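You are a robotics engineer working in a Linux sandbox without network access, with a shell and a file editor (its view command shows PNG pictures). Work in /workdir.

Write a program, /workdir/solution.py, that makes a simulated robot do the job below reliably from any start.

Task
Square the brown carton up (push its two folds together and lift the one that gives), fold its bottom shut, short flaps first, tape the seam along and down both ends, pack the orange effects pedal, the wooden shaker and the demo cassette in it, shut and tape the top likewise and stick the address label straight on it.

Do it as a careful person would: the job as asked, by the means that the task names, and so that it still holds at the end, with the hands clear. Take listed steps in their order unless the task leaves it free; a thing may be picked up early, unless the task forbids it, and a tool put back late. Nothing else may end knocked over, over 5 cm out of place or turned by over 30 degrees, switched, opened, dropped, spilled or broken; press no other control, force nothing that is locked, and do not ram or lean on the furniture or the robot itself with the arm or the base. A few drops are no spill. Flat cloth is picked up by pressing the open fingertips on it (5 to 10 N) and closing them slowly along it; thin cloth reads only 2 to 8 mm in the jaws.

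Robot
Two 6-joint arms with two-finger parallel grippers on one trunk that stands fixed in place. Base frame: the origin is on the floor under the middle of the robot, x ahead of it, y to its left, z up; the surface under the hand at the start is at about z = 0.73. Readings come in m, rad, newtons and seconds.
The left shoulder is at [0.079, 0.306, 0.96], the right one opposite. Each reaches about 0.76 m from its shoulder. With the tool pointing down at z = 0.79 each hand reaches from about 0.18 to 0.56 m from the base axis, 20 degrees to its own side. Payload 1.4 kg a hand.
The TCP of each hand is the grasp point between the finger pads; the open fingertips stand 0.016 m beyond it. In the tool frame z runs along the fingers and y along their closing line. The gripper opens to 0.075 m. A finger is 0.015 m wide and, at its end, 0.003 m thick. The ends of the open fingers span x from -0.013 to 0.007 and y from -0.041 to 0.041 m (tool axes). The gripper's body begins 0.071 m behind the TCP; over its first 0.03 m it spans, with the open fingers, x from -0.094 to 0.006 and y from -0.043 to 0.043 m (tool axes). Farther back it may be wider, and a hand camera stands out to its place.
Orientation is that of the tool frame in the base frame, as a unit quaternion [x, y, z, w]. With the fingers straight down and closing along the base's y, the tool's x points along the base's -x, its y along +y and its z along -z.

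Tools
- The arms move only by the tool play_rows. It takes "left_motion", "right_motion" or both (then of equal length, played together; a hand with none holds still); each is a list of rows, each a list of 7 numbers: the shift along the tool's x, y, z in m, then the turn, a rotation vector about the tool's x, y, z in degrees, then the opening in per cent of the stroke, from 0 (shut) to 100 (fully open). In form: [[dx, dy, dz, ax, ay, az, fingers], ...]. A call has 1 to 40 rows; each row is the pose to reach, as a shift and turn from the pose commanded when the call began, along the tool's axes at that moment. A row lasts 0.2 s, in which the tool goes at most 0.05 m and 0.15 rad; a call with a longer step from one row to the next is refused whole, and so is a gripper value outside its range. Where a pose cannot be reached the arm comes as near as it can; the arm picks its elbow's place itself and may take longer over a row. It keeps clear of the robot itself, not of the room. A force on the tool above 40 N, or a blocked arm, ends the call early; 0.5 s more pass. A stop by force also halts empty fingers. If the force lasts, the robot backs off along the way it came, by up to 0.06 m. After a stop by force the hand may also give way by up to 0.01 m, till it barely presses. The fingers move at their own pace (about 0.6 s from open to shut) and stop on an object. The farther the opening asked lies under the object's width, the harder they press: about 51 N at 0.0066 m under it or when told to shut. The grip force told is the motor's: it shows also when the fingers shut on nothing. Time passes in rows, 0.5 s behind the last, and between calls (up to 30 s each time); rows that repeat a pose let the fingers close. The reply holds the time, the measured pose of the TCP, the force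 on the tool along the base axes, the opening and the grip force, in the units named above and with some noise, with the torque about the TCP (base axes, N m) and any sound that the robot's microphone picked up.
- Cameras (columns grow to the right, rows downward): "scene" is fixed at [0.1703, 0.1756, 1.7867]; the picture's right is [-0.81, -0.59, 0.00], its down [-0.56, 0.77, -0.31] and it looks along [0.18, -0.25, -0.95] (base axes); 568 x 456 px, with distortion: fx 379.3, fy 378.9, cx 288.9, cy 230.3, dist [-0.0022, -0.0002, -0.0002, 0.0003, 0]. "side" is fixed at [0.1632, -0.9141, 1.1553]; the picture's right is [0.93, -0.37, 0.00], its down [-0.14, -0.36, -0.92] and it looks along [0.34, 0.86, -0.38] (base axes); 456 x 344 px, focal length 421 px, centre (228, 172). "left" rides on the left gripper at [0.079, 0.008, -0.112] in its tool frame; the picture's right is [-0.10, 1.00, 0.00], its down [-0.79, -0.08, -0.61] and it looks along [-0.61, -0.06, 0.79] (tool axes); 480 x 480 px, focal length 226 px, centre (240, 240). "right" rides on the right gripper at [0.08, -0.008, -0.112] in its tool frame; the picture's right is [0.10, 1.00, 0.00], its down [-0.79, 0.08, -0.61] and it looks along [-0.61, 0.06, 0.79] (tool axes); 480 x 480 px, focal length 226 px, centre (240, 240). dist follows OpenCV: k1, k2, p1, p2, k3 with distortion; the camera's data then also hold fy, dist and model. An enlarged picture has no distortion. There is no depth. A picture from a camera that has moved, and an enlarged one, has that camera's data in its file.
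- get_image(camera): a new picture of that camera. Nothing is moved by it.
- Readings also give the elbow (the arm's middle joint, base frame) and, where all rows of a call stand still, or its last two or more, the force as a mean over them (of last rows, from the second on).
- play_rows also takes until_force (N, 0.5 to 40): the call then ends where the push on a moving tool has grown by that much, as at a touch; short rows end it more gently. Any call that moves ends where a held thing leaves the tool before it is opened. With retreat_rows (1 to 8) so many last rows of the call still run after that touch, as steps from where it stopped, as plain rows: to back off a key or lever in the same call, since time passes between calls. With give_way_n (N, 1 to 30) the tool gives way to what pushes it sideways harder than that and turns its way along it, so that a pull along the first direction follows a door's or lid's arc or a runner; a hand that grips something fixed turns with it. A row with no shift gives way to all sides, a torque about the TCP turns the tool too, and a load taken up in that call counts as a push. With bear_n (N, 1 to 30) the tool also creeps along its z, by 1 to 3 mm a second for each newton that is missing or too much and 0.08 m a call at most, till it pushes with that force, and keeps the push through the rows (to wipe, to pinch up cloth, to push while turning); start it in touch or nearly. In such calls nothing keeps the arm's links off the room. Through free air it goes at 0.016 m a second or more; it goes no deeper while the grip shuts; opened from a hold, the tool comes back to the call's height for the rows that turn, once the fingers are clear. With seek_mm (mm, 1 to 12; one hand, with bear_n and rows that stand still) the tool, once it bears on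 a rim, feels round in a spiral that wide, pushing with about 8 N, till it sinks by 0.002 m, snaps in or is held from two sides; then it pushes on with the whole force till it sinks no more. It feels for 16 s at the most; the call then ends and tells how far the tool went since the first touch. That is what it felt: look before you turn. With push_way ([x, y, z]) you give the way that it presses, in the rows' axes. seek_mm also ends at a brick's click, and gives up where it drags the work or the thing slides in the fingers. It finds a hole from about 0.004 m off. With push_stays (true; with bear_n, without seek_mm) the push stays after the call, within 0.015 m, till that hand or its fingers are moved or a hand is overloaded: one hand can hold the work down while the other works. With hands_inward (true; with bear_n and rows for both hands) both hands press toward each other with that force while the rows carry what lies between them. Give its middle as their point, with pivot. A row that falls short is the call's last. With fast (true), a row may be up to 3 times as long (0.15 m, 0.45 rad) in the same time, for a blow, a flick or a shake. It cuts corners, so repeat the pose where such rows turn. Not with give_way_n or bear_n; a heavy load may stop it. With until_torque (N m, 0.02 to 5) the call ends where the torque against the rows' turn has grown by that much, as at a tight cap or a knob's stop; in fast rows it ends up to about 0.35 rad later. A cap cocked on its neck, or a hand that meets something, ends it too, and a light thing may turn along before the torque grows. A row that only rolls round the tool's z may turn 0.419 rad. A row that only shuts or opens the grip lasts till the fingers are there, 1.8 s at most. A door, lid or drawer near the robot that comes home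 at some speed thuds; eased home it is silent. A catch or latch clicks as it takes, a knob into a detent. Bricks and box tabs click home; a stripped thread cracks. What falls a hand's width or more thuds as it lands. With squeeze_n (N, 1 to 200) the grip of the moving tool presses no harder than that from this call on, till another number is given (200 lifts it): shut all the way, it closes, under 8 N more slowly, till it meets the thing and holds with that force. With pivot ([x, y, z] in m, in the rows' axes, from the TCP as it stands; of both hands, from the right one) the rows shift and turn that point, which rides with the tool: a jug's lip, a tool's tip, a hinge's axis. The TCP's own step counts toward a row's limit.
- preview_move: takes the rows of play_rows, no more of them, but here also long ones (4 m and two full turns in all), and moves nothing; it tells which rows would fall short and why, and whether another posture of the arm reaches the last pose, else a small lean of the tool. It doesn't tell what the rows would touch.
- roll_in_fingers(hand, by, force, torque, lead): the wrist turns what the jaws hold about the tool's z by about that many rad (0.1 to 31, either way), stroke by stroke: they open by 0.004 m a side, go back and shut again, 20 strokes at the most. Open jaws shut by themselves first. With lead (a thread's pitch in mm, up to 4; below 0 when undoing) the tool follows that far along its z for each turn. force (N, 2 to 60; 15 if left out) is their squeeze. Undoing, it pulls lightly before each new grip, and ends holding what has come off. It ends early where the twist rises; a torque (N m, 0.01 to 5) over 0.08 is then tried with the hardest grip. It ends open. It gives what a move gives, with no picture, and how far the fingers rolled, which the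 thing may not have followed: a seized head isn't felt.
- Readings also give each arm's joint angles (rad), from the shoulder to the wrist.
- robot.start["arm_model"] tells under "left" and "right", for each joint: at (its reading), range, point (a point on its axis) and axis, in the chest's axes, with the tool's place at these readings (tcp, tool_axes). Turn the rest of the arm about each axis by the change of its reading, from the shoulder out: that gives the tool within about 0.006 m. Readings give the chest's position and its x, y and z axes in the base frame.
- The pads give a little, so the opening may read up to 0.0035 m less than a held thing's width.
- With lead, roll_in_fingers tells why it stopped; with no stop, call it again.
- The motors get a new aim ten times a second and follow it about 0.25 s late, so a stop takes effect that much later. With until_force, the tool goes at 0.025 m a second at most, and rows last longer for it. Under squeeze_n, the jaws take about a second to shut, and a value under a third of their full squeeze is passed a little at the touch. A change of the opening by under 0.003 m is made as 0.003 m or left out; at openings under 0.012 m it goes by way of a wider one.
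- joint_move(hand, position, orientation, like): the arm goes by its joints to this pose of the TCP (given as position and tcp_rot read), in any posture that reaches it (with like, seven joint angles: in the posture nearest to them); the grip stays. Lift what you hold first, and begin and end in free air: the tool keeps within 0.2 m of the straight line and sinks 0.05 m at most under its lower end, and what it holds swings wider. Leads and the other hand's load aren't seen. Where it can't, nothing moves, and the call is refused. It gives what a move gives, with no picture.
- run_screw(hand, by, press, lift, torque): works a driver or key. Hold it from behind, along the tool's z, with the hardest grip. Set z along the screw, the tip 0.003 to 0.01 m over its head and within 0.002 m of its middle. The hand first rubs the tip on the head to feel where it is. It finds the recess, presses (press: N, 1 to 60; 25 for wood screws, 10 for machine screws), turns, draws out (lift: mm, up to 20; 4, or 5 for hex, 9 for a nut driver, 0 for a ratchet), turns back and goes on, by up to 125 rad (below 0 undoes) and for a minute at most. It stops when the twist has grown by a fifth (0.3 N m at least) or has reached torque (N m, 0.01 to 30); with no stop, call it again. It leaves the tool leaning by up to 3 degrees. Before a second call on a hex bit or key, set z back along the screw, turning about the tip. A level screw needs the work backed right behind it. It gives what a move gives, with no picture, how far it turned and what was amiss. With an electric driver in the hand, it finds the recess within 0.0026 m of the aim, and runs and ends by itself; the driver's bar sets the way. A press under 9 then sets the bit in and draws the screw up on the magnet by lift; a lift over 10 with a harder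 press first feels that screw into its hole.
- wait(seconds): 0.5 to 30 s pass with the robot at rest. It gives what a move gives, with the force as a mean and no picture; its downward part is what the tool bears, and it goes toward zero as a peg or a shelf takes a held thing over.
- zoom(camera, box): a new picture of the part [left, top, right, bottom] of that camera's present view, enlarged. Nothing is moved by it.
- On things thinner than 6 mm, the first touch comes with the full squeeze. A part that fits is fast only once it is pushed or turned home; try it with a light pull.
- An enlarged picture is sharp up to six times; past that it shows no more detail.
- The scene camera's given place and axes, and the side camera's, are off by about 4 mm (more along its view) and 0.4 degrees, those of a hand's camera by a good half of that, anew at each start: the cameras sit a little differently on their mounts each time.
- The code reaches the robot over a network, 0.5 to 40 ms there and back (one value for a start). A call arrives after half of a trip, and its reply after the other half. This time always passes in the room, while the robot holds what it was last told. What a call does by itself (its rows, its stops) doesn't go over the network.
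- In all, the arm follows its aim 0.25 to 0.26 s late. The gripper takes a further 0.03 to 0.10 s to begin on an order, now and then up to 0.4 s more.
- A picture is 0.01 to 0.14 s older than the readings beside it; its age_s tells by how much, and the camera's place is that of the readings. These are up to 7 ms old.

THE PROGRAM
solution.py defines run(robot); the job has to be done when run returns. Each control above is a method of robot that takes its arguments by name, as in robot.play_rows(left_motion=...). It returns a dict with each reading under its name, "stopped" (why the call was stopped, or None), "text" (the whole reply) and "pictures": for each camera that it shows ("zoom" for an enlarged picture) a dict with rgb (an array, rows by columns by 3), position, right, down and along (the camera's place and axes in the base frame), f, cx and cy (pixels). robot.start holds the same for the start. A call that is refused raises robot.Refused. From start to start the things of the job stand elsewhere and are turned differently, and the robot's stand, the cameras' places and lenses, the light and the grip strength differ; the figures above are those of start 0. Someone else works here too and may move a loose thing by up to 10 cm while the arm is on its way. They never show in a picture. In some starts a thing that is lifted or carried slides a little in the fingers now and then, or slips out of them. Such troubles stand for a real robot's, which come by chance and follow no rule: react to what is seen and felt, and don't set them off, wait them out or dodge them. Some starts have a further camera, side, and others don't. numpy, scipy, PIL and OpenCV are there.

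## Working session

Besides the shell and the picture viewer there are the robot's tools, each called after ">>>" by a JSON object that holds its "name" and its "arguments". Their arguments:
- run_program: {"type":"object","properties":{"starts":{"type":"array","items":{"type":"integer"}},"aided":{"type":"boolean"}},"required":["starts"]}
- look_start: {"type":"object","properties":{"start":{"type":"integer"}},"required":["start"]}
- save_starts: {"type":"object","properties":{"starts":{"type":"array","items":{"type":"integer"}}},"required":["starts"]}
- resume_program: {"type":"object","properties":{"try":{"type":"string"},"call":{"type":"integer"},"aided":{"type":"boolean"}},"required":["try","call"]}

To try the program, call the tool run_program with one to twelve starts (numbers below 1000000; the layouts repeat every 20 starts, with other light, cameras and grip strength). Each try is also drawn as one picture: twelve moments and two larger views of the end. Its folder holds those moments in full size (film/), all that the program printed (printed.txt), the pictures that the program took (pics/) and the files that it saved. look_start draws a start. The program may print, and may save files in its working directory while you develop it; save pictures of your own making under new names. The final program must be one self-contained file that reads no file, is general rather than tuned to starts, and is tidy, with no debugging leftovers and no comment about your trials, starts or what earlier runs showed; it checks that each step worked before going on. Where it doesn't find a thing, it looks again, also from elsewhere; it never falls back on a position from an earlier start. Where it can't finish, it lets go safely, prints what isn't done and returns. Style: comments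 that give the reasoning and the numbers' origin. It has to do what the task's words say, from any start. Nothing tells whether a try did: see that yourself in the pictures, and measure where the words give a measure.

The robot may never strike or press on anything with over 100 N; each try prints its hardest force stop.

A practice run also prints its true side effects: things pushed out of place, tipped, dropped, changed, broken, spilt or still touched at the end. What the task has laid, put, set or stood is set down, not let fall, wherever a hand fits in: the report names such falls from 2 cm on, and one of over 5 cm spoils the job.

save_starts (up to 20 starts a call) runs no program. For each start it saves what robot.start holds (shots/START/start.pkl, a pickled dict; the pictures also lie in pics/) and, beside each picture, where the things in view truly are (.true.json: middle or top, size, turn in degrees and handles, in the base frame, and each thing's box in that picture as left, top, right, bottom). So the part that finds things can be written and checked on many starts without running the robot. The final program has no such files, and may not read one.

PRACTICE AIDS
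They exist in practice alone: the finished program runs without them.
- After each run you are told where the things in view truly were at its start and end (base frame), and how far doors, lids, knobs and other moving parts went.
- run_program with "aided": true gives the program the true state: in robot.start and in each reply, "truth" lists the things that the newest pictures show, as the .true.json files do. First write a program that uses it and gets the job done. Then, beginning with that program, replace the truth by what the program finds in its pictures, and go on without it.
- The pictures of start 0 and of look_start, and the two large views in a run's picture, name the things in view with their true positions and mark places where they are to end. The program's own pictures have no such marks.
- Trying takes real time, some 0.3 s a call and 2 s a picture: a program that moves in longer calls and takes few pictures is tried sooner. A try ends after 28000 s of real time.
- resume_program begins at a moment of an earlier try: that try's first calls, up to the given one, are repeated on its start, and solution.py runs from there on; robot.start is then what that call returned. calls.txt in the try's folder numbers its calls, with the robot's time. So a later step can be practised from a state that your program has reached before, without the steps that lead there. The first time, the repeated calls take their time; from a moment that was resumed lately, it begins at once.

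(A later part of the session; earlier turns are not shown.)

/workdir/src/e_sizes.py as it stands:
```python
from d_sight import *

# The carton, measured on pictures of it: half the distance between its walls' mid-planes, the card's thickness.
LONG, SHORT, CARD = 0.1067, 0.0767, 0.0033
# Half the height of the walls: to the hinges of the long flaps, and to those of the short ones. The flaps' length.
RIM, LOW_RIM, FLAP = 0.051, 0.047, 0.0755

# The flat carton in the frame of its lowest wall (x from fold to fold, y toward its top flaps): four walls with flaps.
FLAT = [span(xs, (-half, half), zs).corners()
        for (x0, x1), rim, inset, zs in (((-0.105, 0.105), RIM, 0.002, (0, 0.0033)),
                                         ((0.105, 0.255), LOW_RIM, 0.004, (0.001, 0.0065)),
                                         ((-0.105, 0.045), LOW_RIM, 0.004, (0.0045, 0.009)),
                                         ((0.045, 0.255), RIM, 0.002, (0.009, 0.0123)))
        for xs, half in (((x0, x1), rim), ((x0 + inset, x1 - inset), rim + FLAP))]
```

```bash
cd /workdir; cat src/j_handle.py
```

```text
from h_survey import *

LOOSE = ("effects pedal", "shaker", "cassette", "tape gun")
GUN_WEIGHT, GUN_MIDDLE = 4.3, vec(0.025, 0, 0.029)  # N, as the arm feels it; where that acts in the gun's frame

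# The things go across the carton, where the short flaps don't sweep: the low ones on the bottom flaps and the cassette
# upright between them. For each: its place along the carton, the floor's height there, the grasp's depth.
STOWAGE = {"effects pedal": (0.046, 0.0073, 0.016), "shaker": (-0.028, 0.0073, 0.019), "cassette": (0.011, 0.0033, 0.0243)}
# The deepest the fingertips get: the camera's bracket is then 6 mm over the near flap, the gripper 9 mm from the far one.
STOW_TIP, STOW_LEAN = vec(0, -0.04, 0.049), 5.0


def comfort(ease):
    """The worth of an ease: it falls steeply under a quarter (5 degrees to a joint's stop, or 8 mm of room)."""
    return np.minimum(4 * ease, 0.8 + 0.8 * ease)


def gun_grasp(camera=1, lean=15.0):
    """On the handle near the roll, deep enough for the pads to bear the gun's moment; camera 1 is toward the roller."""
    along = xyz(sin(lean), 0, -cos(lean))
    return Pose(vec(-0.055, -0.017, 0.029) + 0.006 * along, aim(along, xyz(camera, 0, 0)))


def pinches(thing, along, bite, lean, side, across):
    """Grasps from above across a thing's width: the tool in its frame once held and when coming to it, and the liking.

    A lean along the thing leaves the pads flat on it. With a lean across it, which reaches farther, the one pad meets
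    the upper edge and the other fingertip the face below; shutting then tips the thing.
    """
    width, height = 2 * thing.blocks[0].half[1], thing.hulls[0][:, 2].max()
    slant, way = np.abs(across), np.sign(across)
    lowest = height - 0.004 - 0.012 * sin(slant)  # under the top, for the lower fingertip when still open
    bite = np.minimum(bite, lowest * cos(slant) - width * sin(slant))
    held = tipped(xyz(along, 0, height - bite), aim(xyz(side * sin(lean), 0, -cos(lean)), xyz(side, 0, 0)))
    edge, gap = xyz(0, way * width / 2, height), (width + bite * sin(slant)) / cos(slant)
    coming = Pose(edge, turn(vec(1, 0, 0), across)) * Pose(xyz(0, -way * (gap - width) / 2, 0) - edge) * held
    keep = (bite > 0.008) & (gap < 0.05)
    return held[keep], coming[keep], -slant[keep] / 40


def grasps(thing):
    """The ways to take a thing in order to lay it elsewhere, in the form that `pinches` gives."""
    if thing.name == "tape gun":
        camera, lean = grid((-1, 1), (30, 15, 0, -15, -30))
        tools = gun_grasp(camera, lean)
        return tools, tools, -np.abs(lean - 15) / 100
    held, coming, liking = pinches(thing, 0.0, 0.025, *grid((0, -15, 15, -30, 30, -45, 45), (-1, 1), np.arange(-40, 41, 10)))
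    # The jaws may also come askew: shutting turns a light thing into line.
    k, askew = grid(np.arange(len(liking)), (0, -30, 30))
    return held[k], Pose(R=turn(UP, askew)) * coming[k], liking[k] - np.abs(askew) / 40


def uses(thing):
    """The grasps in which the right hand can work with the gun or pack a thing."""
    if thing.name == "tape gun":
        # Only with its camera toward the roller can the wrist follow the gun round the carton.
        tools = Pose.stack([gun_grasp()])
        return tools, tools, vec(0)
    _, floor, bite = STOWAGE[thing.name]
    length, height = 2 * thing.blocks[0].half[0], thing.hulls[0][:, 2].max()
    # The hand can't reach the carton's floor. So a low thing is held by one end, at a slant that lets the other touch it.
    lean = STOW_LEAN - np.arcsin(np.clip((STOW_TIP[2] + bite - height - floor) / (length - 0.019), 0, 1)) / DEG
    side, across = grid((-1, 1), np.arange(-30, 31, 10) if thing.name == "cassette" else [0])
    return pinches(thing, side * (length / 2 - 0.019), bite, lean, side, across)


class Handler(Surveyor):
    """Touching, taking and putting down."""

    def __init__(self, robot):
        super().__init__(robot)
        self.held = {}  # hand: (thing, the tool in the thing's frame)
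        self.zone, self.site = [], []  # the room that the work on the carton will need, and the carton standing there
        self.checked = None  # a thing that has just been seen to lie where it did
        self.least_ease = 0.0  # that a plan must have; the models of arms and things are a few millimetres too large

    def travel(self, hand, goal, obstacles, speed=0.24):
        """Rows count from the robot's last command. Where a stop has left that unsure, the hand's place tells it."""
        command = self.bearing_load(hand, self.pose(hand)) if hand in self.held else self.pose(hand)
        far, angle = command.gap(self.cmd[hand])
        if far > 0.012 or angle > 0.09:
            log("resync", hand, round(far, 3), round(angle, 2))  #D
            self.cmd[hand] = command
        super().travel(hand, goal, obstacles, speed)

    def reach(self, hand, goal, opening):
        """Take an empty hand to a pose. Its jaws open only there, where the room for that is known."""
        if opening < self.grip[hand]:
            self.move({hand: [opening]}, squeeze_n=200)
        self.travel(hand, goal, self.obstacles())
        if opening > self.grip[hand]:
            self.move({hand: [opening]}, squeeze_n=200)

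    def arm_at(self, hand, poses, opening=None):
        """The balls that an arm fills at one or more poses."""
        return arm_balls(self.arm[hand], self.arm[hand].solve(poses)[0], self.carried(hand, opening)).reshape(-1, 4)

    def make_way(self, hand, poses):
        """Park the other hand if it is near the room that this one needs at these poses."""
        other, room = HANDS[hand == "left"], Cloud("work", self.arm_at(hand, poses, 0.075))
        if clearance(self.arm_at(other, self.pose(other)), [room]) < 0.06:
            self.park(other, self.obstacles() + [room])

    def pressing(self, hand, pose, force, most=LAG):
        """The command for fingertips that are at `pose` and exert `force`, or as much of it as keeps the lag allowed."""
        arm, tip = self.arm[hand], pose(0, 0, TIP)
        lag = np.linalg.norm(arm.pushing(pose, (force, tip)).p - pose.p, axis=-1, keepdims=True)
        return arm.pushing(pose, (force * most / np.maximum(lag, most), tip))

    def tip(self, hand):
        return self.pose(hand)(0, 0, TIP)

    def settle(self, hand, pose, command=None):
        """Go to a pose in free air, and take out the 2 to 4 mm that the joints' friction leaves."""
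        self.glide({hand: command or pose}, speed=0.08, hold=1)
        for _ in range(2):
            miss = pose.p - self.pose(hand).p
            if np.linalg.norm(miss) < 0.0015:
                break
            self.glide({hand: self.cmd[hand].moved(np.clip(miss, -0.008, 0.008))}, hold=1)

    def land(self, hand, pose):
        """Set the fingertips down on what should lie at `pose`; returns how much higher it does."""
        for depth in (0.01, 0.018, 0.028):  # the arm gives about 2 mm to a newton
            if self.move({hand: pose.moved(-depth * UP)}, speed=0.04) or self.force(hand)[2] > 3:
                break
        return (self.tip(hand) - pose(0, 0, TIP))[2]

    def fixed(self):
        return self.obstacles(self.carton, *(self.things[name] for name in LOOSE))[1:]

    def rate(self, stations, far):
        """The ease of each of several plans; a station is (hand, its pose in each plan, opening, what it works on)."""
        return np.min([np.minimum(self.ease(hand, poses, far, [BENCH_TOP] + near, opening), 1.0)
                       for hand, poses, opening, near in stations], 0)

    def styles_for(self, stations, count, liking):
        """For each of `count` plans, the style that suits one hand best; stations(plans, styles) gives its poses."""
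        plan, style = grid(np.arange(count), np.arange(len(liking)))
        own = stations(plan, style)
        ease = self.rate(own, self.fixed())
        roomy = self.rate(own, self.obstacles(self.carton)[1:]) > np.minimum(0.3, ease - 0.01)
        return (comfort(ease) + liking[style] + 0.8 * roomy).reshape(count, -1).argmax(1)

    def loose(self):
        return sorted((thing for thing in self.on_bench() if thing.name in LOOSE), key=lambda thing: -thing.bother)

    def passing(self, far, berth, stations, swept=None, which=slice(None)):
        """The ease with which each of several plans passes these obstacles.

        `swept` holds sets of balls that the carton or the gun goes through: one for each plan, or `which` tells the plans' sets.
        """
        ease = self.rate(stations, far)
        return ease if swept is None else np.minimum(ease, (clearance(swept, far)[which] - berth) / 0.03)

    def judge(self, *plans):
        """The worth of each of several plans: its ease, less the bother of the loose things that would have to give way."""
        alone = self.passing(self.fixed() + self.trunk, 0.0, *plans)
        each = np.array([alone] + [self.passing(thing.solid(), thing.berth, *plans) for thing in self.loose()])
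        blocking = each < np.minimum(0.3, alone)
        ease = np.where(blocking, 1, each).min(0)
        return comfort(ease) - np.r_[0, [thing.bother for thing in self.loose()]] @ blocking, ease

    def room_for(self, stations, k, swept=None, which=slice(None)):
        """All that plan k goes through, as obstacles."""
        room = [Cloud("arms", np.vstack([self.arm_at(hand, poses[k], opening) for hand, poses, opening, _ in stations]))]
        return room if swept is None else room + [Cloud("swept", swept[np.arange(len(swept))[which][k]])]

    @staticmethod
    def gap_to(keep_off, thing, balls):
        """The gap between a thing, given as balls, and the room that some work needs."""
        return np.min([clearance(balls, [room]) - thing.berth * (room.name == "swept") for room in keep_off], 0)

    def arrange(self, stations, liking, *swept):
        """Choose one of the plans for some work on the carton, and put aside the loose things that are in its way."""
        worth, ease = self.judge(stations, *swept)
        for _ in range(4):
            k = int((worth + liking).argmax())
            log("arrange", k, round(ease[k], 2), round(worth[k], 2), [round(float(self.rate([(h, p[k], w, n)], self.fixed())), 2) for h, p, w, n in stations])  #D
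            if ease[k] < self.least_ease:
                break
            # Out of the way of the work to come, or at least of that at hand; else a plan that needs less of its place.
            room = self.room_for(stations, k, *swept)
            for thing in self.loose():
                if not (self.put_aside(thing, room + self.zone) or self.put_aside(thing, room)):
                    passing = self.passing(thing.solid(), thing.berth / 2, stations, *swept)
                    if passing[k] < self.least_ease:
                        worth[passing < passing[k] + 0.25] -= 9
                        break
            else:
                return k
        raise Cramped("there is no room for the hands")

    def can_take(self, hand, thing, poses, obstacles=None):
        """The ease of coming to a thing at these poses, or of leaving it."""
        stations = [(hand, pose, self.opening_for(thing), []) for pose in (poses, poses * Pose(-0.06 * UP))]
        return self.rate(stations, (obstacles or self.obstacles(thing))[1:])

    def ways_to_take(self, hand, thing, choices=None, *but):
        """(score, tool in the thing's frame, tool in the base frame) of the grasps that this hand has room for."""
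        tools, coming, liking = choices or grasps(thing)
        poses = thing.frame * coming
        ease = self.can_take(hand, thing, poses, self.obstacles(thing, *but))
        scores = np.minimum(3 * ease, 0.8 + ease) + liking
        return [(scores[k], tools[k], poses[k]) for k in np.argsort(-scores) if ease[k] > 0.08]

    @staticmethod
    def opening_for(thing):
        return 0.054 if thing.name == "tape gun" else 0.068

    def confirm(self, hand, thing):
        """See with a hand's camera whether a thing still lies where it did; if not, it is looked for anew.

        That camera may be off by a centimetre, or see too little: once the scene camera has overruled it, it isn't asked.
        """
        if self.checked is thing:
            self.checked = None
            return True
        before, others = thing.frame, [hull for other in self.on_bench(thing) for hull in other.shape()]
        place, match = thing.fit([self.look(hand)], place_of(before), others, (0.008, 0.008, 5))
        far, angle = before.gap(flat_pose(*place))
        log("confirm", thing.name, round(match, 2), np.round((place - place_of(before)) * (1000, 1000, 1), 1))  #D
        if match > 0.5 and far < 0.012 and angle < 6 * DEG:
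            return True
        if thing is self.carton:
            self.track()
        else:
            self.find(thing)
        self.checked = thing if before.gap(thing.frame)[0] < 0.004 else None
        return False

    def take(self, hand, thing, tool, pose):
        """Grasp a thing at `pose` and lift it a little. False if it has been moved or wasn't caught."""
        above = pose * Pose(-0.06 * UP)
        self.make_way(hand, Pose.stack([pose, above]))
        self.reach(hand, above, self.opening_for(thing))
        self.settle(hand, above)
        if not self.confirm(hand, thing):
            return False
        self.move({hand: self.cmd[hand] * Pose(0.06 * UP)}, speed=0.08, hold=1)
        self.move({hand: [0.0]}, hold=4, squeeze_n=200)
        self.held[hand] = (thing, tool)
        self.load[hand] = placed(np.vstack([block.balls(min(block.half.min(), 0.016)) for block in thing.blocks]), tool.inv())
        self.last_seen, thing.frame = thing.frame, None
        self.move({hand: self.bearing_load(hand, pose.moved(0.03 * UP))}, speed=0.06, hold=1)
        self.check_hold(hand)
        log(now(self), "taken", thing.name, hand, self.width(hand), np.round(thing.blocks and self.last_seen.inv().R @ pose.R[:, 2], 2))  #D
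        return True

    def bearing_load(self, hand, pose, *loads):
        """The command for a hand that holds something; only the gun is heavy enough to bend the arm."""
        thing, tool = self.held[hand]
        weight = GUN_WEIGHT if thing.name == "tape gun" else 0.5
        return self.arm[hand].pushing(pose, (weight * UP, (pose * tool.inv())(GUN_MIDDLE)), *loads)

    def check_hold(self, hand):
        if self.width(hand) < 0.01:
            raise Slipped(f"the {self.held[hand][0].name} is not in the hand")

    def let_go(self, hand, frame):
        thing, _ = self.held.pop(hand)
        thing.frame, self.load[hand] = frame, np.zeros((0, 4))

    def put(self, hand, frame):
        """Set what a hand holds down on the bench."""
        thing, tool = self.held[hand]
        pose = frame * tool
        self.make_way(hand, pose)
        self.travel(hand, self.bearing_load(hand, pose.moved(0.035 * UP)), self.obstacles(), speed=0.15)
        self.check_hold(hand)
        self.settle(hand, pose.moved(0.012 * UP), self.bearing_load(hand, pose.moved(0.012 * UP)))
        self.move({hand: pose.moved(-0.004 * UP)}, speed=0.04, hold=1)
        self.move({hand: [self.opening_for(thing)]}, hold=3)
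        self.let_go(hand, frame)
        self.glide({hand: pose * Pose(-0.06 * UP)}, speed=0.1)

    def free_places(self, thing, keep_off):
        """Frames, on a 2 cm grid, where a thing lies well on the bench and has room around it."""
        frames = flat_pose(*grid(np.arange(0.2, 0.7, 0.02), np.arange(-0.72, 0.32, 0.02), np.arange(-90, 91, 15)))
        middle = frames(thing.blocks[-1 if len(thing.blocks) == 1 else 1].frame.p)
        frames = frames[(self.ground.depth(middle) > 0.06) & (self.ground.depth(frames(np.vstack(thing.hulls))).min(-1) > 0)
                        & (self.trunk[0].distance(middle + 0.06 * UP) > 0.05)]
        return frames[self.has_room(thing, frames, keep_off)]

    def has_room(self, thing, frames, keep_off=()):
        shell = np.vstack([balls for block in thing.blocks for balls in (block.balls(0.025), sized(block.corners(), 0.0))])
        balls = placed(shell, frames)
        free = clearance(balls, self.obstacles(thing)[1:] + self.trunk) > 0.008
        if keep_off:
            free[free] = self.gap_to(keep_off, thing, balls[free]) > 0.014
        return free

    def shift(self, thing, frames, liking, hands=HANDS):
        """Move a thing to one of these frames, as one hand can do best; again if it slips or is moved."""
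        for _ in range(4):
            plans = []
            for hand in hands:
                for score, tool, pose in self.ways_to_take(hand, thing)[:8]:
                    reach = np.flatnonzero(self.arm[hand].solve(frames * tool)[1] > 0.1)
                    reach = reach[np.argsort(-liking[reach])[:150]]
                    if len(reach):
                        ease = self.can_take(hand, thing, frames[reach] * tool)
                        total = np.where(ease > 0.03, np.minimum(3 * ease, 1.2) + liking[reach], -np.inf)
                        plans.append((score + total.max(), hand, tool, pose, frames[reach[total.argmax()]]))
            if max([plan[0] for plan in plans], default=-np.inf) == -np.inf:
                raise Cramped(f"the {thing.name} can't be moved")
            score, hand, tool, pose, frame = max(plans, key=lambda plan: plan[0])
            log("shift", thing.name, hand, round(score, 2), place_of(thing.frame), place_of(frame))  #D
            try:
                if not self.take(hand, thing, tool, pose):
                    continue
                self.put(hand, frame)
            except Slipped:
                self.lost(hand)
                continue
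            self.park(hand, self.obstacles(), np.vstack(thing.shape()))
            return self.find(thing)
        raise Failed(f"the {thing.name} could not be moved")

    def fetch(self, thing, choices):
        """Take a thing in the right hand by one of these grasps; where it lies ill for that, it is first laid elsewhere."""
        for _ in range(5):
            ways = self.ways_to_take("right", thing, choices)
            if not ways:
                frames = self.free_places(thing, self.zone if thing.name == "tape gun" else [])
                ease = self.handiness(thing, frames, choices)
                self.shift(thing, frames[ease > 0.3], (ease + self.nearness(thing, frames))[ease > 0.3])
                continue
            try:
                if self.take("right", thing, *ways[0][1:]):
                    return
            except Slipped:
                self.lost("right")
        raise Failed(f"the {thing.name} could not be taken")

    def handiness(self, thing, frames, choices):
        """For each frame: the ease with which the right hand could take a thing there by an upright one of these grasps."""
        tools, _, liking = choices
        best = np.full(len(frames.p), -1.0)
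        for k in np.flatnonzero(liking == 0):
            reach = np.flatnonzero(self.arm["right"].solve(frames * tools[k])[1] > 0.1)
            if len(reach):
                best[reach] = np.maximum(best[reach], self.can_take("right", thing, frames[reach] * tools[k], self.obstacles(thing) + self.site))
        return best

    def lost(self, hand):
        """After a slip: free the hand and find the thing again."""
        thing, tool = self.held[hand]
        below = place_of(self.pose(hand) * tool.inv())
        self.let_go(hand, flat_pose(*below))
        self.glide({hand: [0.075, self.pose(hand).moved(0.04 * UP)]}, speed=0.1)
        self.find(thing)

    def put_aside(self, thing, keep_off):
        """If a thing is in the way, lay it elsewhere: nearby, and best where it is handy. False if there is no such place."""
        if self.gap_to(keep_off, thing, np.vstack([block.balls(0.004) for block in thing.solid()])) < 0.005:
            frames = self.free_places(thing, keep_off)
            neighbours = [block for other in self.loose() if other is not thing for block in other.solid()]
            apart = np.minimum(clearance(placed(thing.blocks[0].balls(0.015), frames), neighbours), 0.05)  # room for the jaws
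            handy = np.clip(3 * self.handiness(thing, frames, uses(thing)), 0, 1.5)
            try:
                self.shift(thing, frames, self.nearness(thing, frames) + handy + 10 * apart)
            except Cramped:
                return False
        return True

    @staticmethod
    def nearness(thing, frames):
        return -3 * np.linalg.norm(frames.p - thing.frame.p, axis=1)
```

```bash
cd /workdir; cat src/g_things.py; cat src/f_look.py
```

```text
from f_look import *


def disc(x, y, radius, z0, z1):
    rim = vec(x, y, 0) + radius * heading(np.arange(0, 360, 15))
    return np.vstack([rim + z0 * UP, rim + z1 * UP])


def upright(length, width, height):
    return span((-length / 2, length / 2), (-width / 2, width / 2), (0, height))


def place_of(frame):
    return np.r_[frame.p[:2], bearing(frame.R[:, 0])]


class Thing:
    """A rigid thing, known by its colours and its shape. Its frame has z up and lies on the bench.

    The first colour is its own mark; the others are further ones, or what its edges blur into.
    `hulls` are the convex parts that have these colours, `blocks` all that it fills.
    """

    berth = 0.0  # the further room that it needs from the moving carton
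    bother = 0.8  # what it counts against a plan if it has to be put aside
    least_match = 0.65

    def __init__(self, name, colours, hulls, blocks):
        self.name, self.colours, self.hulls, self.blocks = name, colours, hulls, blocks
        self.frame = self.home = None  # where it is (None in a hand or in the carton), and where it was first seen

    def shape(self, frame=None):
        return [(frame or self.frame)(hull) for hull in self.hulls]

    def solid(self, frame=None):
        return [block.within(frame or self.frame, self.name) for block in self.blocks]

    def middle(self, frame=None):
        return (frame or self.frame)(np.vstack(self.hulls).mean(0))

    def evidence(self, picture, ignore):
        """Evidence of the thing's colours, with its print and knobs filled in and the `ignore` hulls left out."""
        evidence = picture.evidence(*self.colours)
        if ignore:
            evidence = evidence * (silhouette(picture.view, ignore) == 0)
        inside = ndimage.binary_fill_holes(evidence > 0) & (picture.evidence("bench") <= 0)
        return np.where(inside, np.abs(evidence), evidence)

    def fit(self, pictures, guess, ignore=(), steps=(0.012, 0.012, 10), rounds=3):
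        """The best place near `guess` (x, y, degrees), and how well it matches in the best picture."""
        maps = [self.evidence(picture, ignore) for picture in pictures]

        def score(place):
            shape = self.shape(flat_pose(*place))
            return sum(covered(picture.view, evidence, shape) for picture, evidence in zip(pictures, maps))

        place = best_fit(score, guess, steps, rounds)
        shape = self.shape(flat_pose(*place))
        return place, max(agreement(picture.view, evidence, shape) for picture, evidence in zip(pictures, maps))

    def candidates(self, picture, allowed, ignore=()):
        """(place, match) wherever the picture may show the thing, the best first; allowed(point) limits the search."""
        view, evidence, found = picture.view, self.evidence(picture, ignore), []
        middle, mark = np.vstack(self.hulls).mean(0), picture.evidence(self.colours[0]) > 0

        def merit(fit):
            shape = self.shape(flat_pose(*fit[0]))
            on_another = any(cv2.pointPolygonTest(cv2.convexHull(np.float32(hull[:, :2])), part.mean(0)[:2].tolist(), False) > 0
                             for hull in ignore for part in shape)
            return fit[1] + 2 * covered(view, evidence, shape) / (silhouette(view, shape).sum() + 1) - 0.5 * on_another

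        for pixels in blobs(ndimage.binary_opening(evidence > 0), 12)[:25]:
            point = view.hit(pixels.mean(0), BENCH + middle[2])
            if not allowed(point) or mark[pixels[:, 1], pixels[:, 0]].mean() < 0.08:
                continue
            # A patch may be the whole thing or its first part alone.
            for centre in np.unique([middle, self.hulls[0].mean(0)], axis=0):
                places = [np.r_[(point - turn(UP, angle) @ centre)[:2], angle] for angle in range(0, 360, 20)]
                shapes = [self.shape(flat_pose(*place)) for place in places]
                if 0.2 < len(pixels) / (silhouette(view, shapes[0]).sum() + 1) < 4:
                    scores = np.array([covered(view, evidence, shape) for shape in shapes])
                    peaks = np.flatnonzero(scores == ndimage.maximum_filter1d(scores, 5, mode="wrap"))
                    found += [self.fit([picture], places[k], ignore, rounds=2) for k in peaks[np.argsort(-scores[peaks])[:2]]]
        return sorted((fit for fit in found if fit[1] > 0.5), key=merit, reverse=True)

    def hints(self, picture, allowed, ignore=()):
        """Points where a coarse picture has specks of the thing's own colour, the largest first."""
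        mark = (picture.evidence(self.colours[0]) > 0) & (self.evidence(picture, ignore) != 0)
        points = [picture.view.hit(pixels.mean(0), BENCH + 0.03) for pixels in blobs(ndimage.binary_dilation(mark, iterations=2), 30)]
        return [point for point in points if allowed(point)]


class Flap:
    """A flap of the standing carton: the middle of its hinge, its wall's outward normal, the hinge's direction."""

    def __init__(self, hinge, out):
        self.hinge, self.out, self.along = hinge, out, np.cross(UP, out)

    def direction(self, angle):
        """From the hinge to the free edge, with the flap folded inward by this angle."""
        return np.multiply.outer(cos(angle), UP) - np.multiply.outer(sin(angle), self.out)

    def normal(self, angle):
        return self.direction(angle - 90)

    def point(self, angle, radius, off=0.0):
        return self.hinge + radius * self.direction(angle) + off * self.normal(angle)


class Carton(Thing):
    """The carton: flat, lying on a long wall with its open end toward the robot, or standing with that end up.

    Its frame has x along the long walls, to the right. It lies under the lower wall's middle, or the standing
    carton's. The sides are 0 and 1 (short; left and right) and 2 and 3 (long; lower or near, and upper or far).
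    """

    def __init__(self):
        super().__init__("carton", ("card",), FLAT, [])
        # The angle between the walls; those of the flaps at the end being worked on, and how many of them have been
        # folded; whether the other end is shut.
        self.reshape(stance="flat", shear=88.0, flaps=np.zeros(4), folded=0, sealed=False)

    def opened(self):
        return 0.0 if self.stance == "flat" else self.shear

    def depth(self):
        """From the middle of the walls to the end that isn't being worked on."""
        return RIM + (CARD / 2 if self.sealed else FLAP)

    def panels(self, shear=None, flaps=None):
        """In the carton's frame: the four walls, the four flaps, and those of the other end."""
        shear, flaps = self.shear if shear is None else shear, self.flaps if flaps is None else flaps
        across, tube = heading(shear), Pose(self.depth() * UP)
        if self.stance != "standing":
            tube = Pose((SHORT * across[0], 0, SHORT * across[1] + CARD / 2), turn(vec(1, 0, 0), 90))
        sides = [(s * vec(LONG, 0, 0), s * across, SHORT, LOW_RIM, 0.071) for s in (-1, 1)]
        sides += [(s * SHORT * across, -s * vec(1, 0, 0), LONG, RIM, 0.103) for s in (-1, 1)]
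        walls, ends = [], ([], [])
        for (middle, along, half, rim, flap_half), angle in zip(sides, flaps):
            out = np.cross(along, UP)
            walls.append(Block("wall", tube * Pose(middle, np.column_stack([out, along, UP])), (CARD, 2 * half, 2 * rim)))
            for end, way, bend in zip(ends, (UP, -UP), (angle, 90.0 * self.sealed)):
                line = way * cos(bend) - out * sin(bend)
                frame = Pose(middle + rim * way + FLAP / 2 * line, np.column_stack([np.cross(along, line), along, line]))
                end.append(Block("flap", tube * frame, (CARD, 2 * flap_half, FLAP)))
        return walls + ends[0] + ends[1]

    def reshape(self, **state):
        self.__dict__.update(state)
        self.hulls = FLAT if self.stance == "flat" else [panel.corners() for panel in self.panels()]
        points = np.vstack(self.hulls)
        self.blocks = [span(*np.column_stack([points.min(0), points.max(0)]))]

    def parts(self, which=range(8), **state):
        """Some of the panels, in the base frame."""
        panels = self.panels(**state)
        return [panels[k].within(self.frame) for k in which]

    def top(self):
        """The standing carton's height with its flaps shut."""
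        return self.depth() + RIM + CARD / 2

    def body(self):
        return upright(2 * LONG + CARD, 2 * SHORT + CARD, self.top()).within(self.frame, "carton")

    def flap(self, side, frame=None):
        wall = self.panels()[side].within(frame or self.frame)
        return Flap(wall.frame(0, 0, wall.half[2]), wall.frame.R[:, 0])

    def track(self, picture, ignore):
        """Fit place and shear to a picture, near where they were; returns how well that matches."""
        if self.stance == "flat":
            place, match = self.fit([picture], place_of(self.frame), ignore)
        else:
            evidence = self.evidence(picture, ignore)

            def shape(x, flaps=None):
                return [flat_pose(*x[:3])(panel.corners()) for panel in self.panels(x[3], flaps)]

            x = best_fit(lambda x: covered(picture.view, evidence, shape(x)), np.r_[place_of(self.frame), self.shear],
                         (0.02, 0.02, 8, 8 * (not self.sealed)), 4)
            place, match = x[:3], agreement(picture.view, evidence, shape(x))
            flaps = self.flaps
            if match < 0.93 and self.stance == "standing" and flaps.sum() < 360:
                # A flap may not stand as its fold should have left it, and a short one may have been bent in passing.
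                bent = np.flatnonzero(flaps) if flaps.any() else np.arange(2)

                def angles(values):
                    return np.bincount(bent, np.clip(values, 1, 90), 4)

                fitted = angles(best_fit(lambda values: covered(picture.view, evidence, shape(x, angles(values))), flaps[bent], 25 + 0 * bent))
                better = agreement(picture.view, evidence, shape(x, fitted))
                if better > match + 0.02 * (not flaps.any()):
                    flaps, match = fitted, better
            if match > 0.8:
                self.reshape(shear=x[3], flaps=flaps)
        if match > 0.8:
            self.frame = flat_pose(*place)
        return match

    def guesses(self, picture, stances, allowed, ignore):
        """(match, a carton) for these stances on each large patch of card in a picture."""
        view, evidence = picture.view, self.evidence(picture, ignore)
        patches = [pixels for pixels in blobs(ndimage.binary_opening(evidence > 0, iterations=2), 2000)
                   if allowed(view.hit(pixels.mean(0), BENCH + 0.08))]
        for pixels, stance in itertools.product(patches[:2], stances):
            other = copy.copy(self)
            other.reshape(stance=stance, shear=self.shear if self.sealed else 85.0)
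            corners = np.vstack(other.hulls)
            # An open tube shows only thin walls, which fit nothing but their very place; its outline leads there.
            outline = cv2.fillConvexPoly(np.full_like(evidence, -1), cv2.convexHull(pixels.astype(np.int32)), 1)

            def score(place):
                return covered(view, outline, [flat_pose(*place)(corners)])

            point = view.hit(cv2.convexHull(pixels.astype(np.int32))[:, 0].mean(0), BENCH + corners[:, 2].mean())
            for angle in place_of(self.frame)[2] + vec(-60, -20, 20, 60):
                place, guess = np.r_[(point - turn(UP, angle) @ corners.mean(0))[:2], angle], copy.copy(other)
                guess.frame = flat_pose(*best_fit(score, place, (0.03, 0.03, 10), 2))
                match = guess.track(picture, ignore)
                if guess.frame.R[:, 0] @ self.frame.R[:, 0] > -0.1:  # turned half round, it would look the same
                    yield match, guess


def the_things():
    """The things of the job, with their sizes as measured on pictures. The long side of each is its x."""
    pedal = Thing("effects pedal", ("orange", "tape", "yellow"), [upright(0.092, 0.039, 0.031).corners()], [upright(0.092, 0.04, 0.039)])
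    bar = np.array([(x, 0.0185 * cos(a), 0.018 + 0.0185 * sin(a)) for x in (-0.05, 0.05) for a in range(0, 360, 15)])
    bar[:, 1:] = np.clip((bar[:, 1:] - (0, 0.018)) * 1.13, -0.018, 0.018) + (0, 0.018)  # a square with round corners
    shaker = Thing("shaker", ("wood", "card"), [bar], [upright(0.1, 0.036, 0.036)])
    box = upright(0.109, 0.017, 0.07)
    cassette = Thing("cassette", ("blue", "yellow"), [box.corners()], [box])
    cassette.berth = 0.03  # it stands on edge and falls at a touch, and a sliding carton strays by that much
    cassette.least_match = 0.5  # seen from above, its sides are dull; nothing else is blue
    # The tape gun lies on its side, its handle toward -x and its roller at the far end.
    handle = span((-0.153, -0.023), (-0.029, -0.005), (0.013, 0.045))
    gun = Thing("tape gun", ("red", "tape", "orange"), [disc(0.036, 0.009, 0.054, 0.005, 0.053), handle.corners()],
                [handle, span((-0.018, 0.09), (-0.045, 0.063), (0, 0.058)), span((0.09, 0.155), (-0.065, -0.005), (0, 0.058))])
    gun.bother = 1.2  # it needs the most room, and has to be put back
    # The label lies on its feeder, 75 mm high, and stands out 23 mm over the front (toward -x).
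    sheet = span((-0.057, 0.057), (-0.038, 0.038), (0.0745, 0.0755))
    label = Thing("label", ("white",), [sheet.corners()], [span((-0.034, 0.086), (-0.06, 0.06), (0, 0.075)), sheet])
    return {thing.name: thing for thing in (Carton(), pedal, cassette, gun, label, shaker)}


class Ground:
    """The bench seen from above on a 5 mm grid: its extent, and what else stands on it."""

    STEP = 0.005

    def __init__(self, picture, known):
        xs, ys = np.meshgrid(np.arange(0, 1, self.STEP), np.arange(-0.9, 0.7, self.STEP), indexing="ij")
        self.points = np.stack([xs, ys, 0 * xs + BENCH], -1)
        pixels = picture.view.pixel(self.points).astype(np.float32)

        def from_above(mask):
            return cv2.remap(mask.astype(np.uint8), pixels[..., 0], pixels[..., 1], cv2.INTER_NEAREST) > 0

        green = ndimage.binary_opening(from_above(picture.evidence("bench") > 0), iterations=2)
        seen = ndimage.binary_erosion(from_above(~picture.hidden), iterations=4)
        # The bench is a rectangle. Its corners may be out of sight, so it is laid along the edge that shows best.
        hull = cv2.convexHull(np.vstack(blobs(green, 400)).astype(np.int32))[:, 0]
        border = ndimage.binary_dilation(green, iterations=2) & seen
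        shown = [np.sum(border & (cv2.line(np.zeros(green.shape), a.tolist(), b.tolist(), 1) > 0)) for a, b in zip(hull, np.roll(hull, -1, 0))]
        corners = self.at(hull)
        axes = turn(UP, bearing((np.roll(corners, -1, 0) - corners)[np.argmax(shown)]))[:2, :2]
        (x0, y0), (x1, y1) = (corners @ axes).min(0), (corners @ axes).max(0)
        self.rim = vec((x0, y0), (x1, y0), (x1, y1), (x0, y1)) @ axes.T
        mine = cv2.dilate(silhouette(picture.view, known), np.ones((7, 7), np.uint8)) if known else np.zeros_like(picture.hidden)
        unknown = ~green & seen & from_above(mine == 0) & (self.depth(self.points) > 0.01)
        white = ndimage.binary_closing(from_above(picture.evidence("white") > 0) & unknown, iterations=3)
        self.blocks = [self.sign(self.at(patch)) for patch in blobs(ndimage.binary_opening(white, iterations=2), 500)]
        unknown &= ~ndimage.binary_fill_holes(white) & (self.depth(self.points) > 0.05)  # the robot's head may overlap the edge
        for patch in blobs(ndimage.binary_opening(unknown), 20):
            (x, y), size, angle = cv2.minAreaRect(self.at(patch))
            if len(patch) < 6000 and not any(block.distance(vec(x, y, BENCH)) < 0.1 for block in self.blocks if block.name == "sign"):
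                # The parts of other jobs are low: none of those within reach is over 6 cm.
                self.blocks.append(upright(size[0] + self.STEP, size[1] + self.STEP, 0.06).within(flat_pose(x, y, angle), "part"))
        self.blocks.append(self.beside())

    def beside(self):
        """Room to be left alone off the bench's right end, out of the scene camera's sight: a music stand's desk is there.

        Pictures of the hand's camera put it from 0.33 m behind the bench's front edge and 57 mm off its end.
        """
        corner, far = np.roll(self.rim, -1 - int(self.inside(np.zeros(3)).argmin()), 0)[:2]
        return span((0.31, 0.5), (-0.6, -0.05), (0.14, 0.5)).within(flat_pose(*corner, bearing(far - corner)), "desk")

    def at(self, patch):
        return self.points[patch[:, 1], patch[:, 0], :2].astype(np.float32)

    @staticmethod
    def sign(points):
        """An instruction sheet that stands on its longest edge facing the robot: 0.3 m high, leaning back 30 degrees."""
        rim = cv2.approxPolyDP(cv2.convexHull(points), 0.012, True)[:, 0].astype(float)
        sides = np.roll(rim, -1, 0) - rim
        k = int(np.argmax(-sides[:, 1]))
        frame = flat_pose(*(rim[k] + sides[k] / 2), bearing(sides[k]) + 90)
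        width = np.linalg.norm(sides[k]) / 2 + 0.01
        return span((0, 0.15), (-width, width), (-0.05, 0.31)).within(frame * Pose(R=turn(vec(0, 1, 0), 30)), "sign")

    def inside(self, points):
        """How far points lie inside each of the bench's four edges."""
        sides = unit(np.roll(self.rim, -1, 0) - self.rim)
        inward = np.stack([-sides[:, 1], sides[:, 0]], -1)
        return points[..., :2] @ inward.T - dot(self.rim, inward)

    def depth(self, points):
        return self.inside(points).min(-1)
from e_sizes import *

EDGES = [(i, j) for i in range(8) for j in range(i) if np.abs(CUBE[i] - CUBE[j]).sum() == 2]


def sample(image, pixels):
    return ndimage.map_coordinates(image, pixels.T[::-1], order=1, mode="nearest")


def outline(view, boxes):
    """Points, 6 mm apart, on those edges of the boxes that make up their outline in this view."""
    points = np.vstack([np.linspace(box[i], box[j], int(np.linalg.norm(box[i] - box[j]) / 0.006) + 2)[1:-1]
                        for box in boxes for i, j in EDGES])
    pixels = view.pixel(points)
    seen = ((pixels > 3) & (pixels < view.size - 4)).all(1)
    inside = cv2.erode(silhouette(view, boxes, 2), np.ones((3, 3), np.uint8))
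    column, row = (2 * pixels[seen] + 0.5).round().astype(int).T
    return points[seen][inside[row, column] == 0]


def border_map(picture):
    """The view, each pixel's signed distance from the border between card and bench, and where that means something."""
    card, bench = (ndimage.binary_opening(picture.evidence(name) > 0) for name in ("card", "bench"))
    distance = ndimage.distance_transform_edt(~card) - ndimage.distance_transform_edt(~bench)
    known = ndimage.binary_erosion(ndimage.binary_closing(card | bench, iterations=2), iterations=3)
    return picture.view, cv2.GaussianBlur(distance, (0, 0), 0.8), known.astype(np.float32)


class Looker(Mover):
    """A body with eyes: takes pictures, gets out of their way and calibrates itself."""

    def __init__(self, robot):
        super().__init__(robot)
        self.lens = {camera: robot.start["pictures"][camera] for camera in self.mounts}
        self.first = {h: self.joints(h) for h in HANDS}
        self.tints = {}

    def expected(self, camera):
        """The view that a camera has just now (with an old picture in it)."""
        view = View(self.lens[camera], self.mounts[camera])
        if camera in HANDS:
            view.pose = self.pose(camera) * self.mounts[camera] * CAMERA[camera]
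        return view

    def shoot(self, camera, points=None):
        """A camera's picture as it comes; with `points`, of the part that holds them, enlarged."""
        if points is None:
            return self.call("get_image", camera=camera)["pictures"][camera]
        view = self.expected(camera)
        pixels = np.clip(view.pixel(points), 20, view.size - 20)
        box = np.r_[pixels.min(0) - 20, pixels.max(0) + 20]
        return self.call("zoom", camera=camera, box=box.tolist())["pictures"]["zoom"]

    def develop(self, camera, data):
        """A picture that was taken with the arms where they are now, ready for use."""
        view = self.view(camera, data)
        hulls = [block.corners() for block in self.trunk[:1]]
        for h in HANDS:
            parts = robot_hulls(self.arm[h], self.joints(h), self.width(h))
            hulls += parts[:3] if h == camera else parts
        ahead = [hull[(hull - view.pose.p) @ view.pose.R[:, 2] > 0.01] for hull in hulls]
        if camera not in self.tints:
            self.tints[camera] = bench_tint(view.rgb)
        return Picture(view, self.tints[camera], silhouette(view, [hull for hull in ahead if len(hull)]))

    def look(self, camera="scene", points=None):
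        return self.develop(camera, self.shoot(camera, points))

    def sight_lines(self, points):
        """The scene camera's lines of sight to these points, as an obstacle."""
        eye = self.expected("scene").pose.p
        along = np.arange(0, 0.62, 0.03)[:, None, None]
        return Cloud("view", sized((points + along * unit(eye - points)).reshape(-1, 3), 0.01))

    def park(self, hand, obstacles, points=None):
        """Draw a hand back beside its shoulder, where it hides the least of `points` from the scene camera."""
        arm, side = self.arm[hand], 1 if hand == "left" else -1
        poses = Pose.stack([by_tip(arm.base + r * heading(side * azimuth) + rise * UP,
                                   sin(lean) * heading(side * azimuth) - cos(lean) * UP, -heading(side * (azimuth + roll)))
                            for r, lean in ((0.17, 20), (0.22, 25), (0.27, 45), (0.33, 60)) for rise in (0.02, 0.07)
                            for azimuth in (0, 20, 40, 60, 80) for roll in (-45, 0, 45)])
        q = arm.solve(poses)[0]
        score = np.minimum(self.ease(hand, poses, list(obstacles) + [self.other(hand)]), 0.8)
        score -= 0.03 * np.linalg.norm(q - self.joints(hand), axis=1)
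        if points is not None:
            score += 10 * np.minimum(clearance(arm_balls(arm, q, self.carried(hand)), [self.sight_lines(points)]), 0.02)
        self.travel(hand, poses[int(score.argmax())], obstacles)

    def clear_view(self, points, obstacles, hands=HANDS):
        """Park the hands that stand between the scene camera and these points."""
        for h in hands:
            if clearance(arm_balls(self.arm[h], self.joints(h), self.carried(h)), [self.sight_lines(points)]) < 0.01:
                self.park(h, obstacles, points)

    def showing(self, hand, point, obstacles):
        """Poses that show a point to the hand's camera, and their ease."""
        axes = orientations(80)
        camera = Pose(R=axes) * CAMERA[hand]
        # The fingers cover the lower part of the picture, so the point goes a little above its middle.
        line = unit(camera.R[..., 2] - 0.3 * camera.R[..., 1])
        poses = Pose(np.vstack([point - far * line - camera.p for far in (0.25, 0.33)]), np.vstack([axes, axes]))
        poses = poses[np.tile(camera.R[:, 2, 2], 2) < -0.5]
        return poses, self.ease(hand, poses, list(obstacles) + [self.other(hand)], (), 0.0)

    def viewpoints(self, hand, point, obstacles, count):
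        """Some of those poses, with the joints' angles as unlike as can be."""
        poses, ease = self.showing(hand, point, obstacles)
        poses = poses[ease >= min(0.6, np.sort(ease)[-count])]
        q = self.arm[hand].solve(poses)[0]
        chosen = [0]
        for _ in range(count):
            unlike = np.linalg.norm((q[:, None] - q[chosen]) * vec(2, 1, 1, 1, 1, 0.7), axis=-1).min(1)
            chosen.append(int(unlike.argmax()))
        return [poses[i] for i in sorted(chosen[1:], key=lambda i: q[i, 5])]

    def calibrate(self, place, shots):
        """Find the errors of both arms and the three cameras from (camera, joints, *border_map) of the flat carton.

        The flat carton is a target of known size that lies on the bench, roughly at `place` (x, y, degrees).
        Returns its exact place and the share of its outline that then fits within 1.5 pixels.
        """
        # Likely errors: six joint zeros and the base's shift and turn for each arm, each camera's mount, the carton.
        arm_mean = np.r_[vec(0, 0.6, 0, 0, 0, 0) * DEG, 0, 0, 0, 0, -0.9 * DEG, 0]
        arm_spread = np.r_[vec(0.5, 0.4, 0.4, 2.2, 2, 3) * DEG, [0.012] * 3, [0.3 * DEG] * 3]
        mean = np.r_[arm_mean, arm_mean, np.zeros(18), place]
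        spread = np.r_[arm_spread, arm_spread, np.tile([0.0025] * 3 + [0.25 * DEG] * 3, 2),
                       0.004, 0.004, 0.008, [0.4 * DEG] * 3, 0.03, 0.03, 3]
        angles = {h: np.array([self.first[h]] + [q for camera, q, *_ in shots if camera == h]) for h in HANDS}
        told = {h: self.read[h].chain(angles[h])[0] for h in HANDS}

        def apply(x):
            """Take these errors as true; returns the carton's frame and the tools' errors at the start."""
            p = mean + spread * x
            self.mounts["scene"] = slight(p[36:42], np.array(self.lens["scene"]["position"]))
            corrections, off = {"scene": itertools.repeat(self.mounts["scene"])}, []
            for k, h in enumerate(HANDS):
                self.arm[h] = self.read[h].corrected(p[12 * k:12 * k + 12])
                self.mounts[h] = slight(p[24 + 6 * k:30 + 6 * k], CAMERA[h].p)
                true = self.arm[h].chain(angles[h])[0]
                moved = true * self.mounts[h] * told[h].inv()
                corrections[h] = iter([moved[i] for i in range(1, len(moved.p))])
                off.append(true.p[0] - told[h].p[0])
            for camera, _, view, *_ in shots:
                view.pose = next(corrections[camera]) * view.given
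            return flat_pose(*p[42:]), np.concatenate(off)

        def misses(x):
            frame, off = apply(x)
            gaps = [sample(distance, view.pixel(frame(points))) for (*_, view, distance, _), points in zip(shots, outlines)]
            return np.concatenate(gaps), off

        def residuals(x):
            gaps, off = misses(x)
            # Far misses count little. Neighbouring points err alike, so about ten of them make one measurement.
            # The robot's readings are true within 2 mm in the pose that it starts in.
            return np.r_[np.sign(gaps) * np.sqrt(np.log1p((gaps / scale) ** 2) / 3), x, off / 0.002]

        x = np.zeros(len(mean))
        for scale in (16, 8, 4, 2, 1, 1):
            frame = apply(x)[0]
            outlines = []
            for *_, view, _, known in shots:
                points = outline(view, [frame(box) for box in FLAT])
                outlines.append(frame.inv()(points[sample(known, view.pixel(points)) > 0.9]))
            x = optimize.least_squares(residuals, x, diff_step=None, max_nfev=8, ftol=1e-3).x
        return (mean + spread * x)[42:], float(np.mean(np.abs(misses(x)[0]) < 1.5))
```

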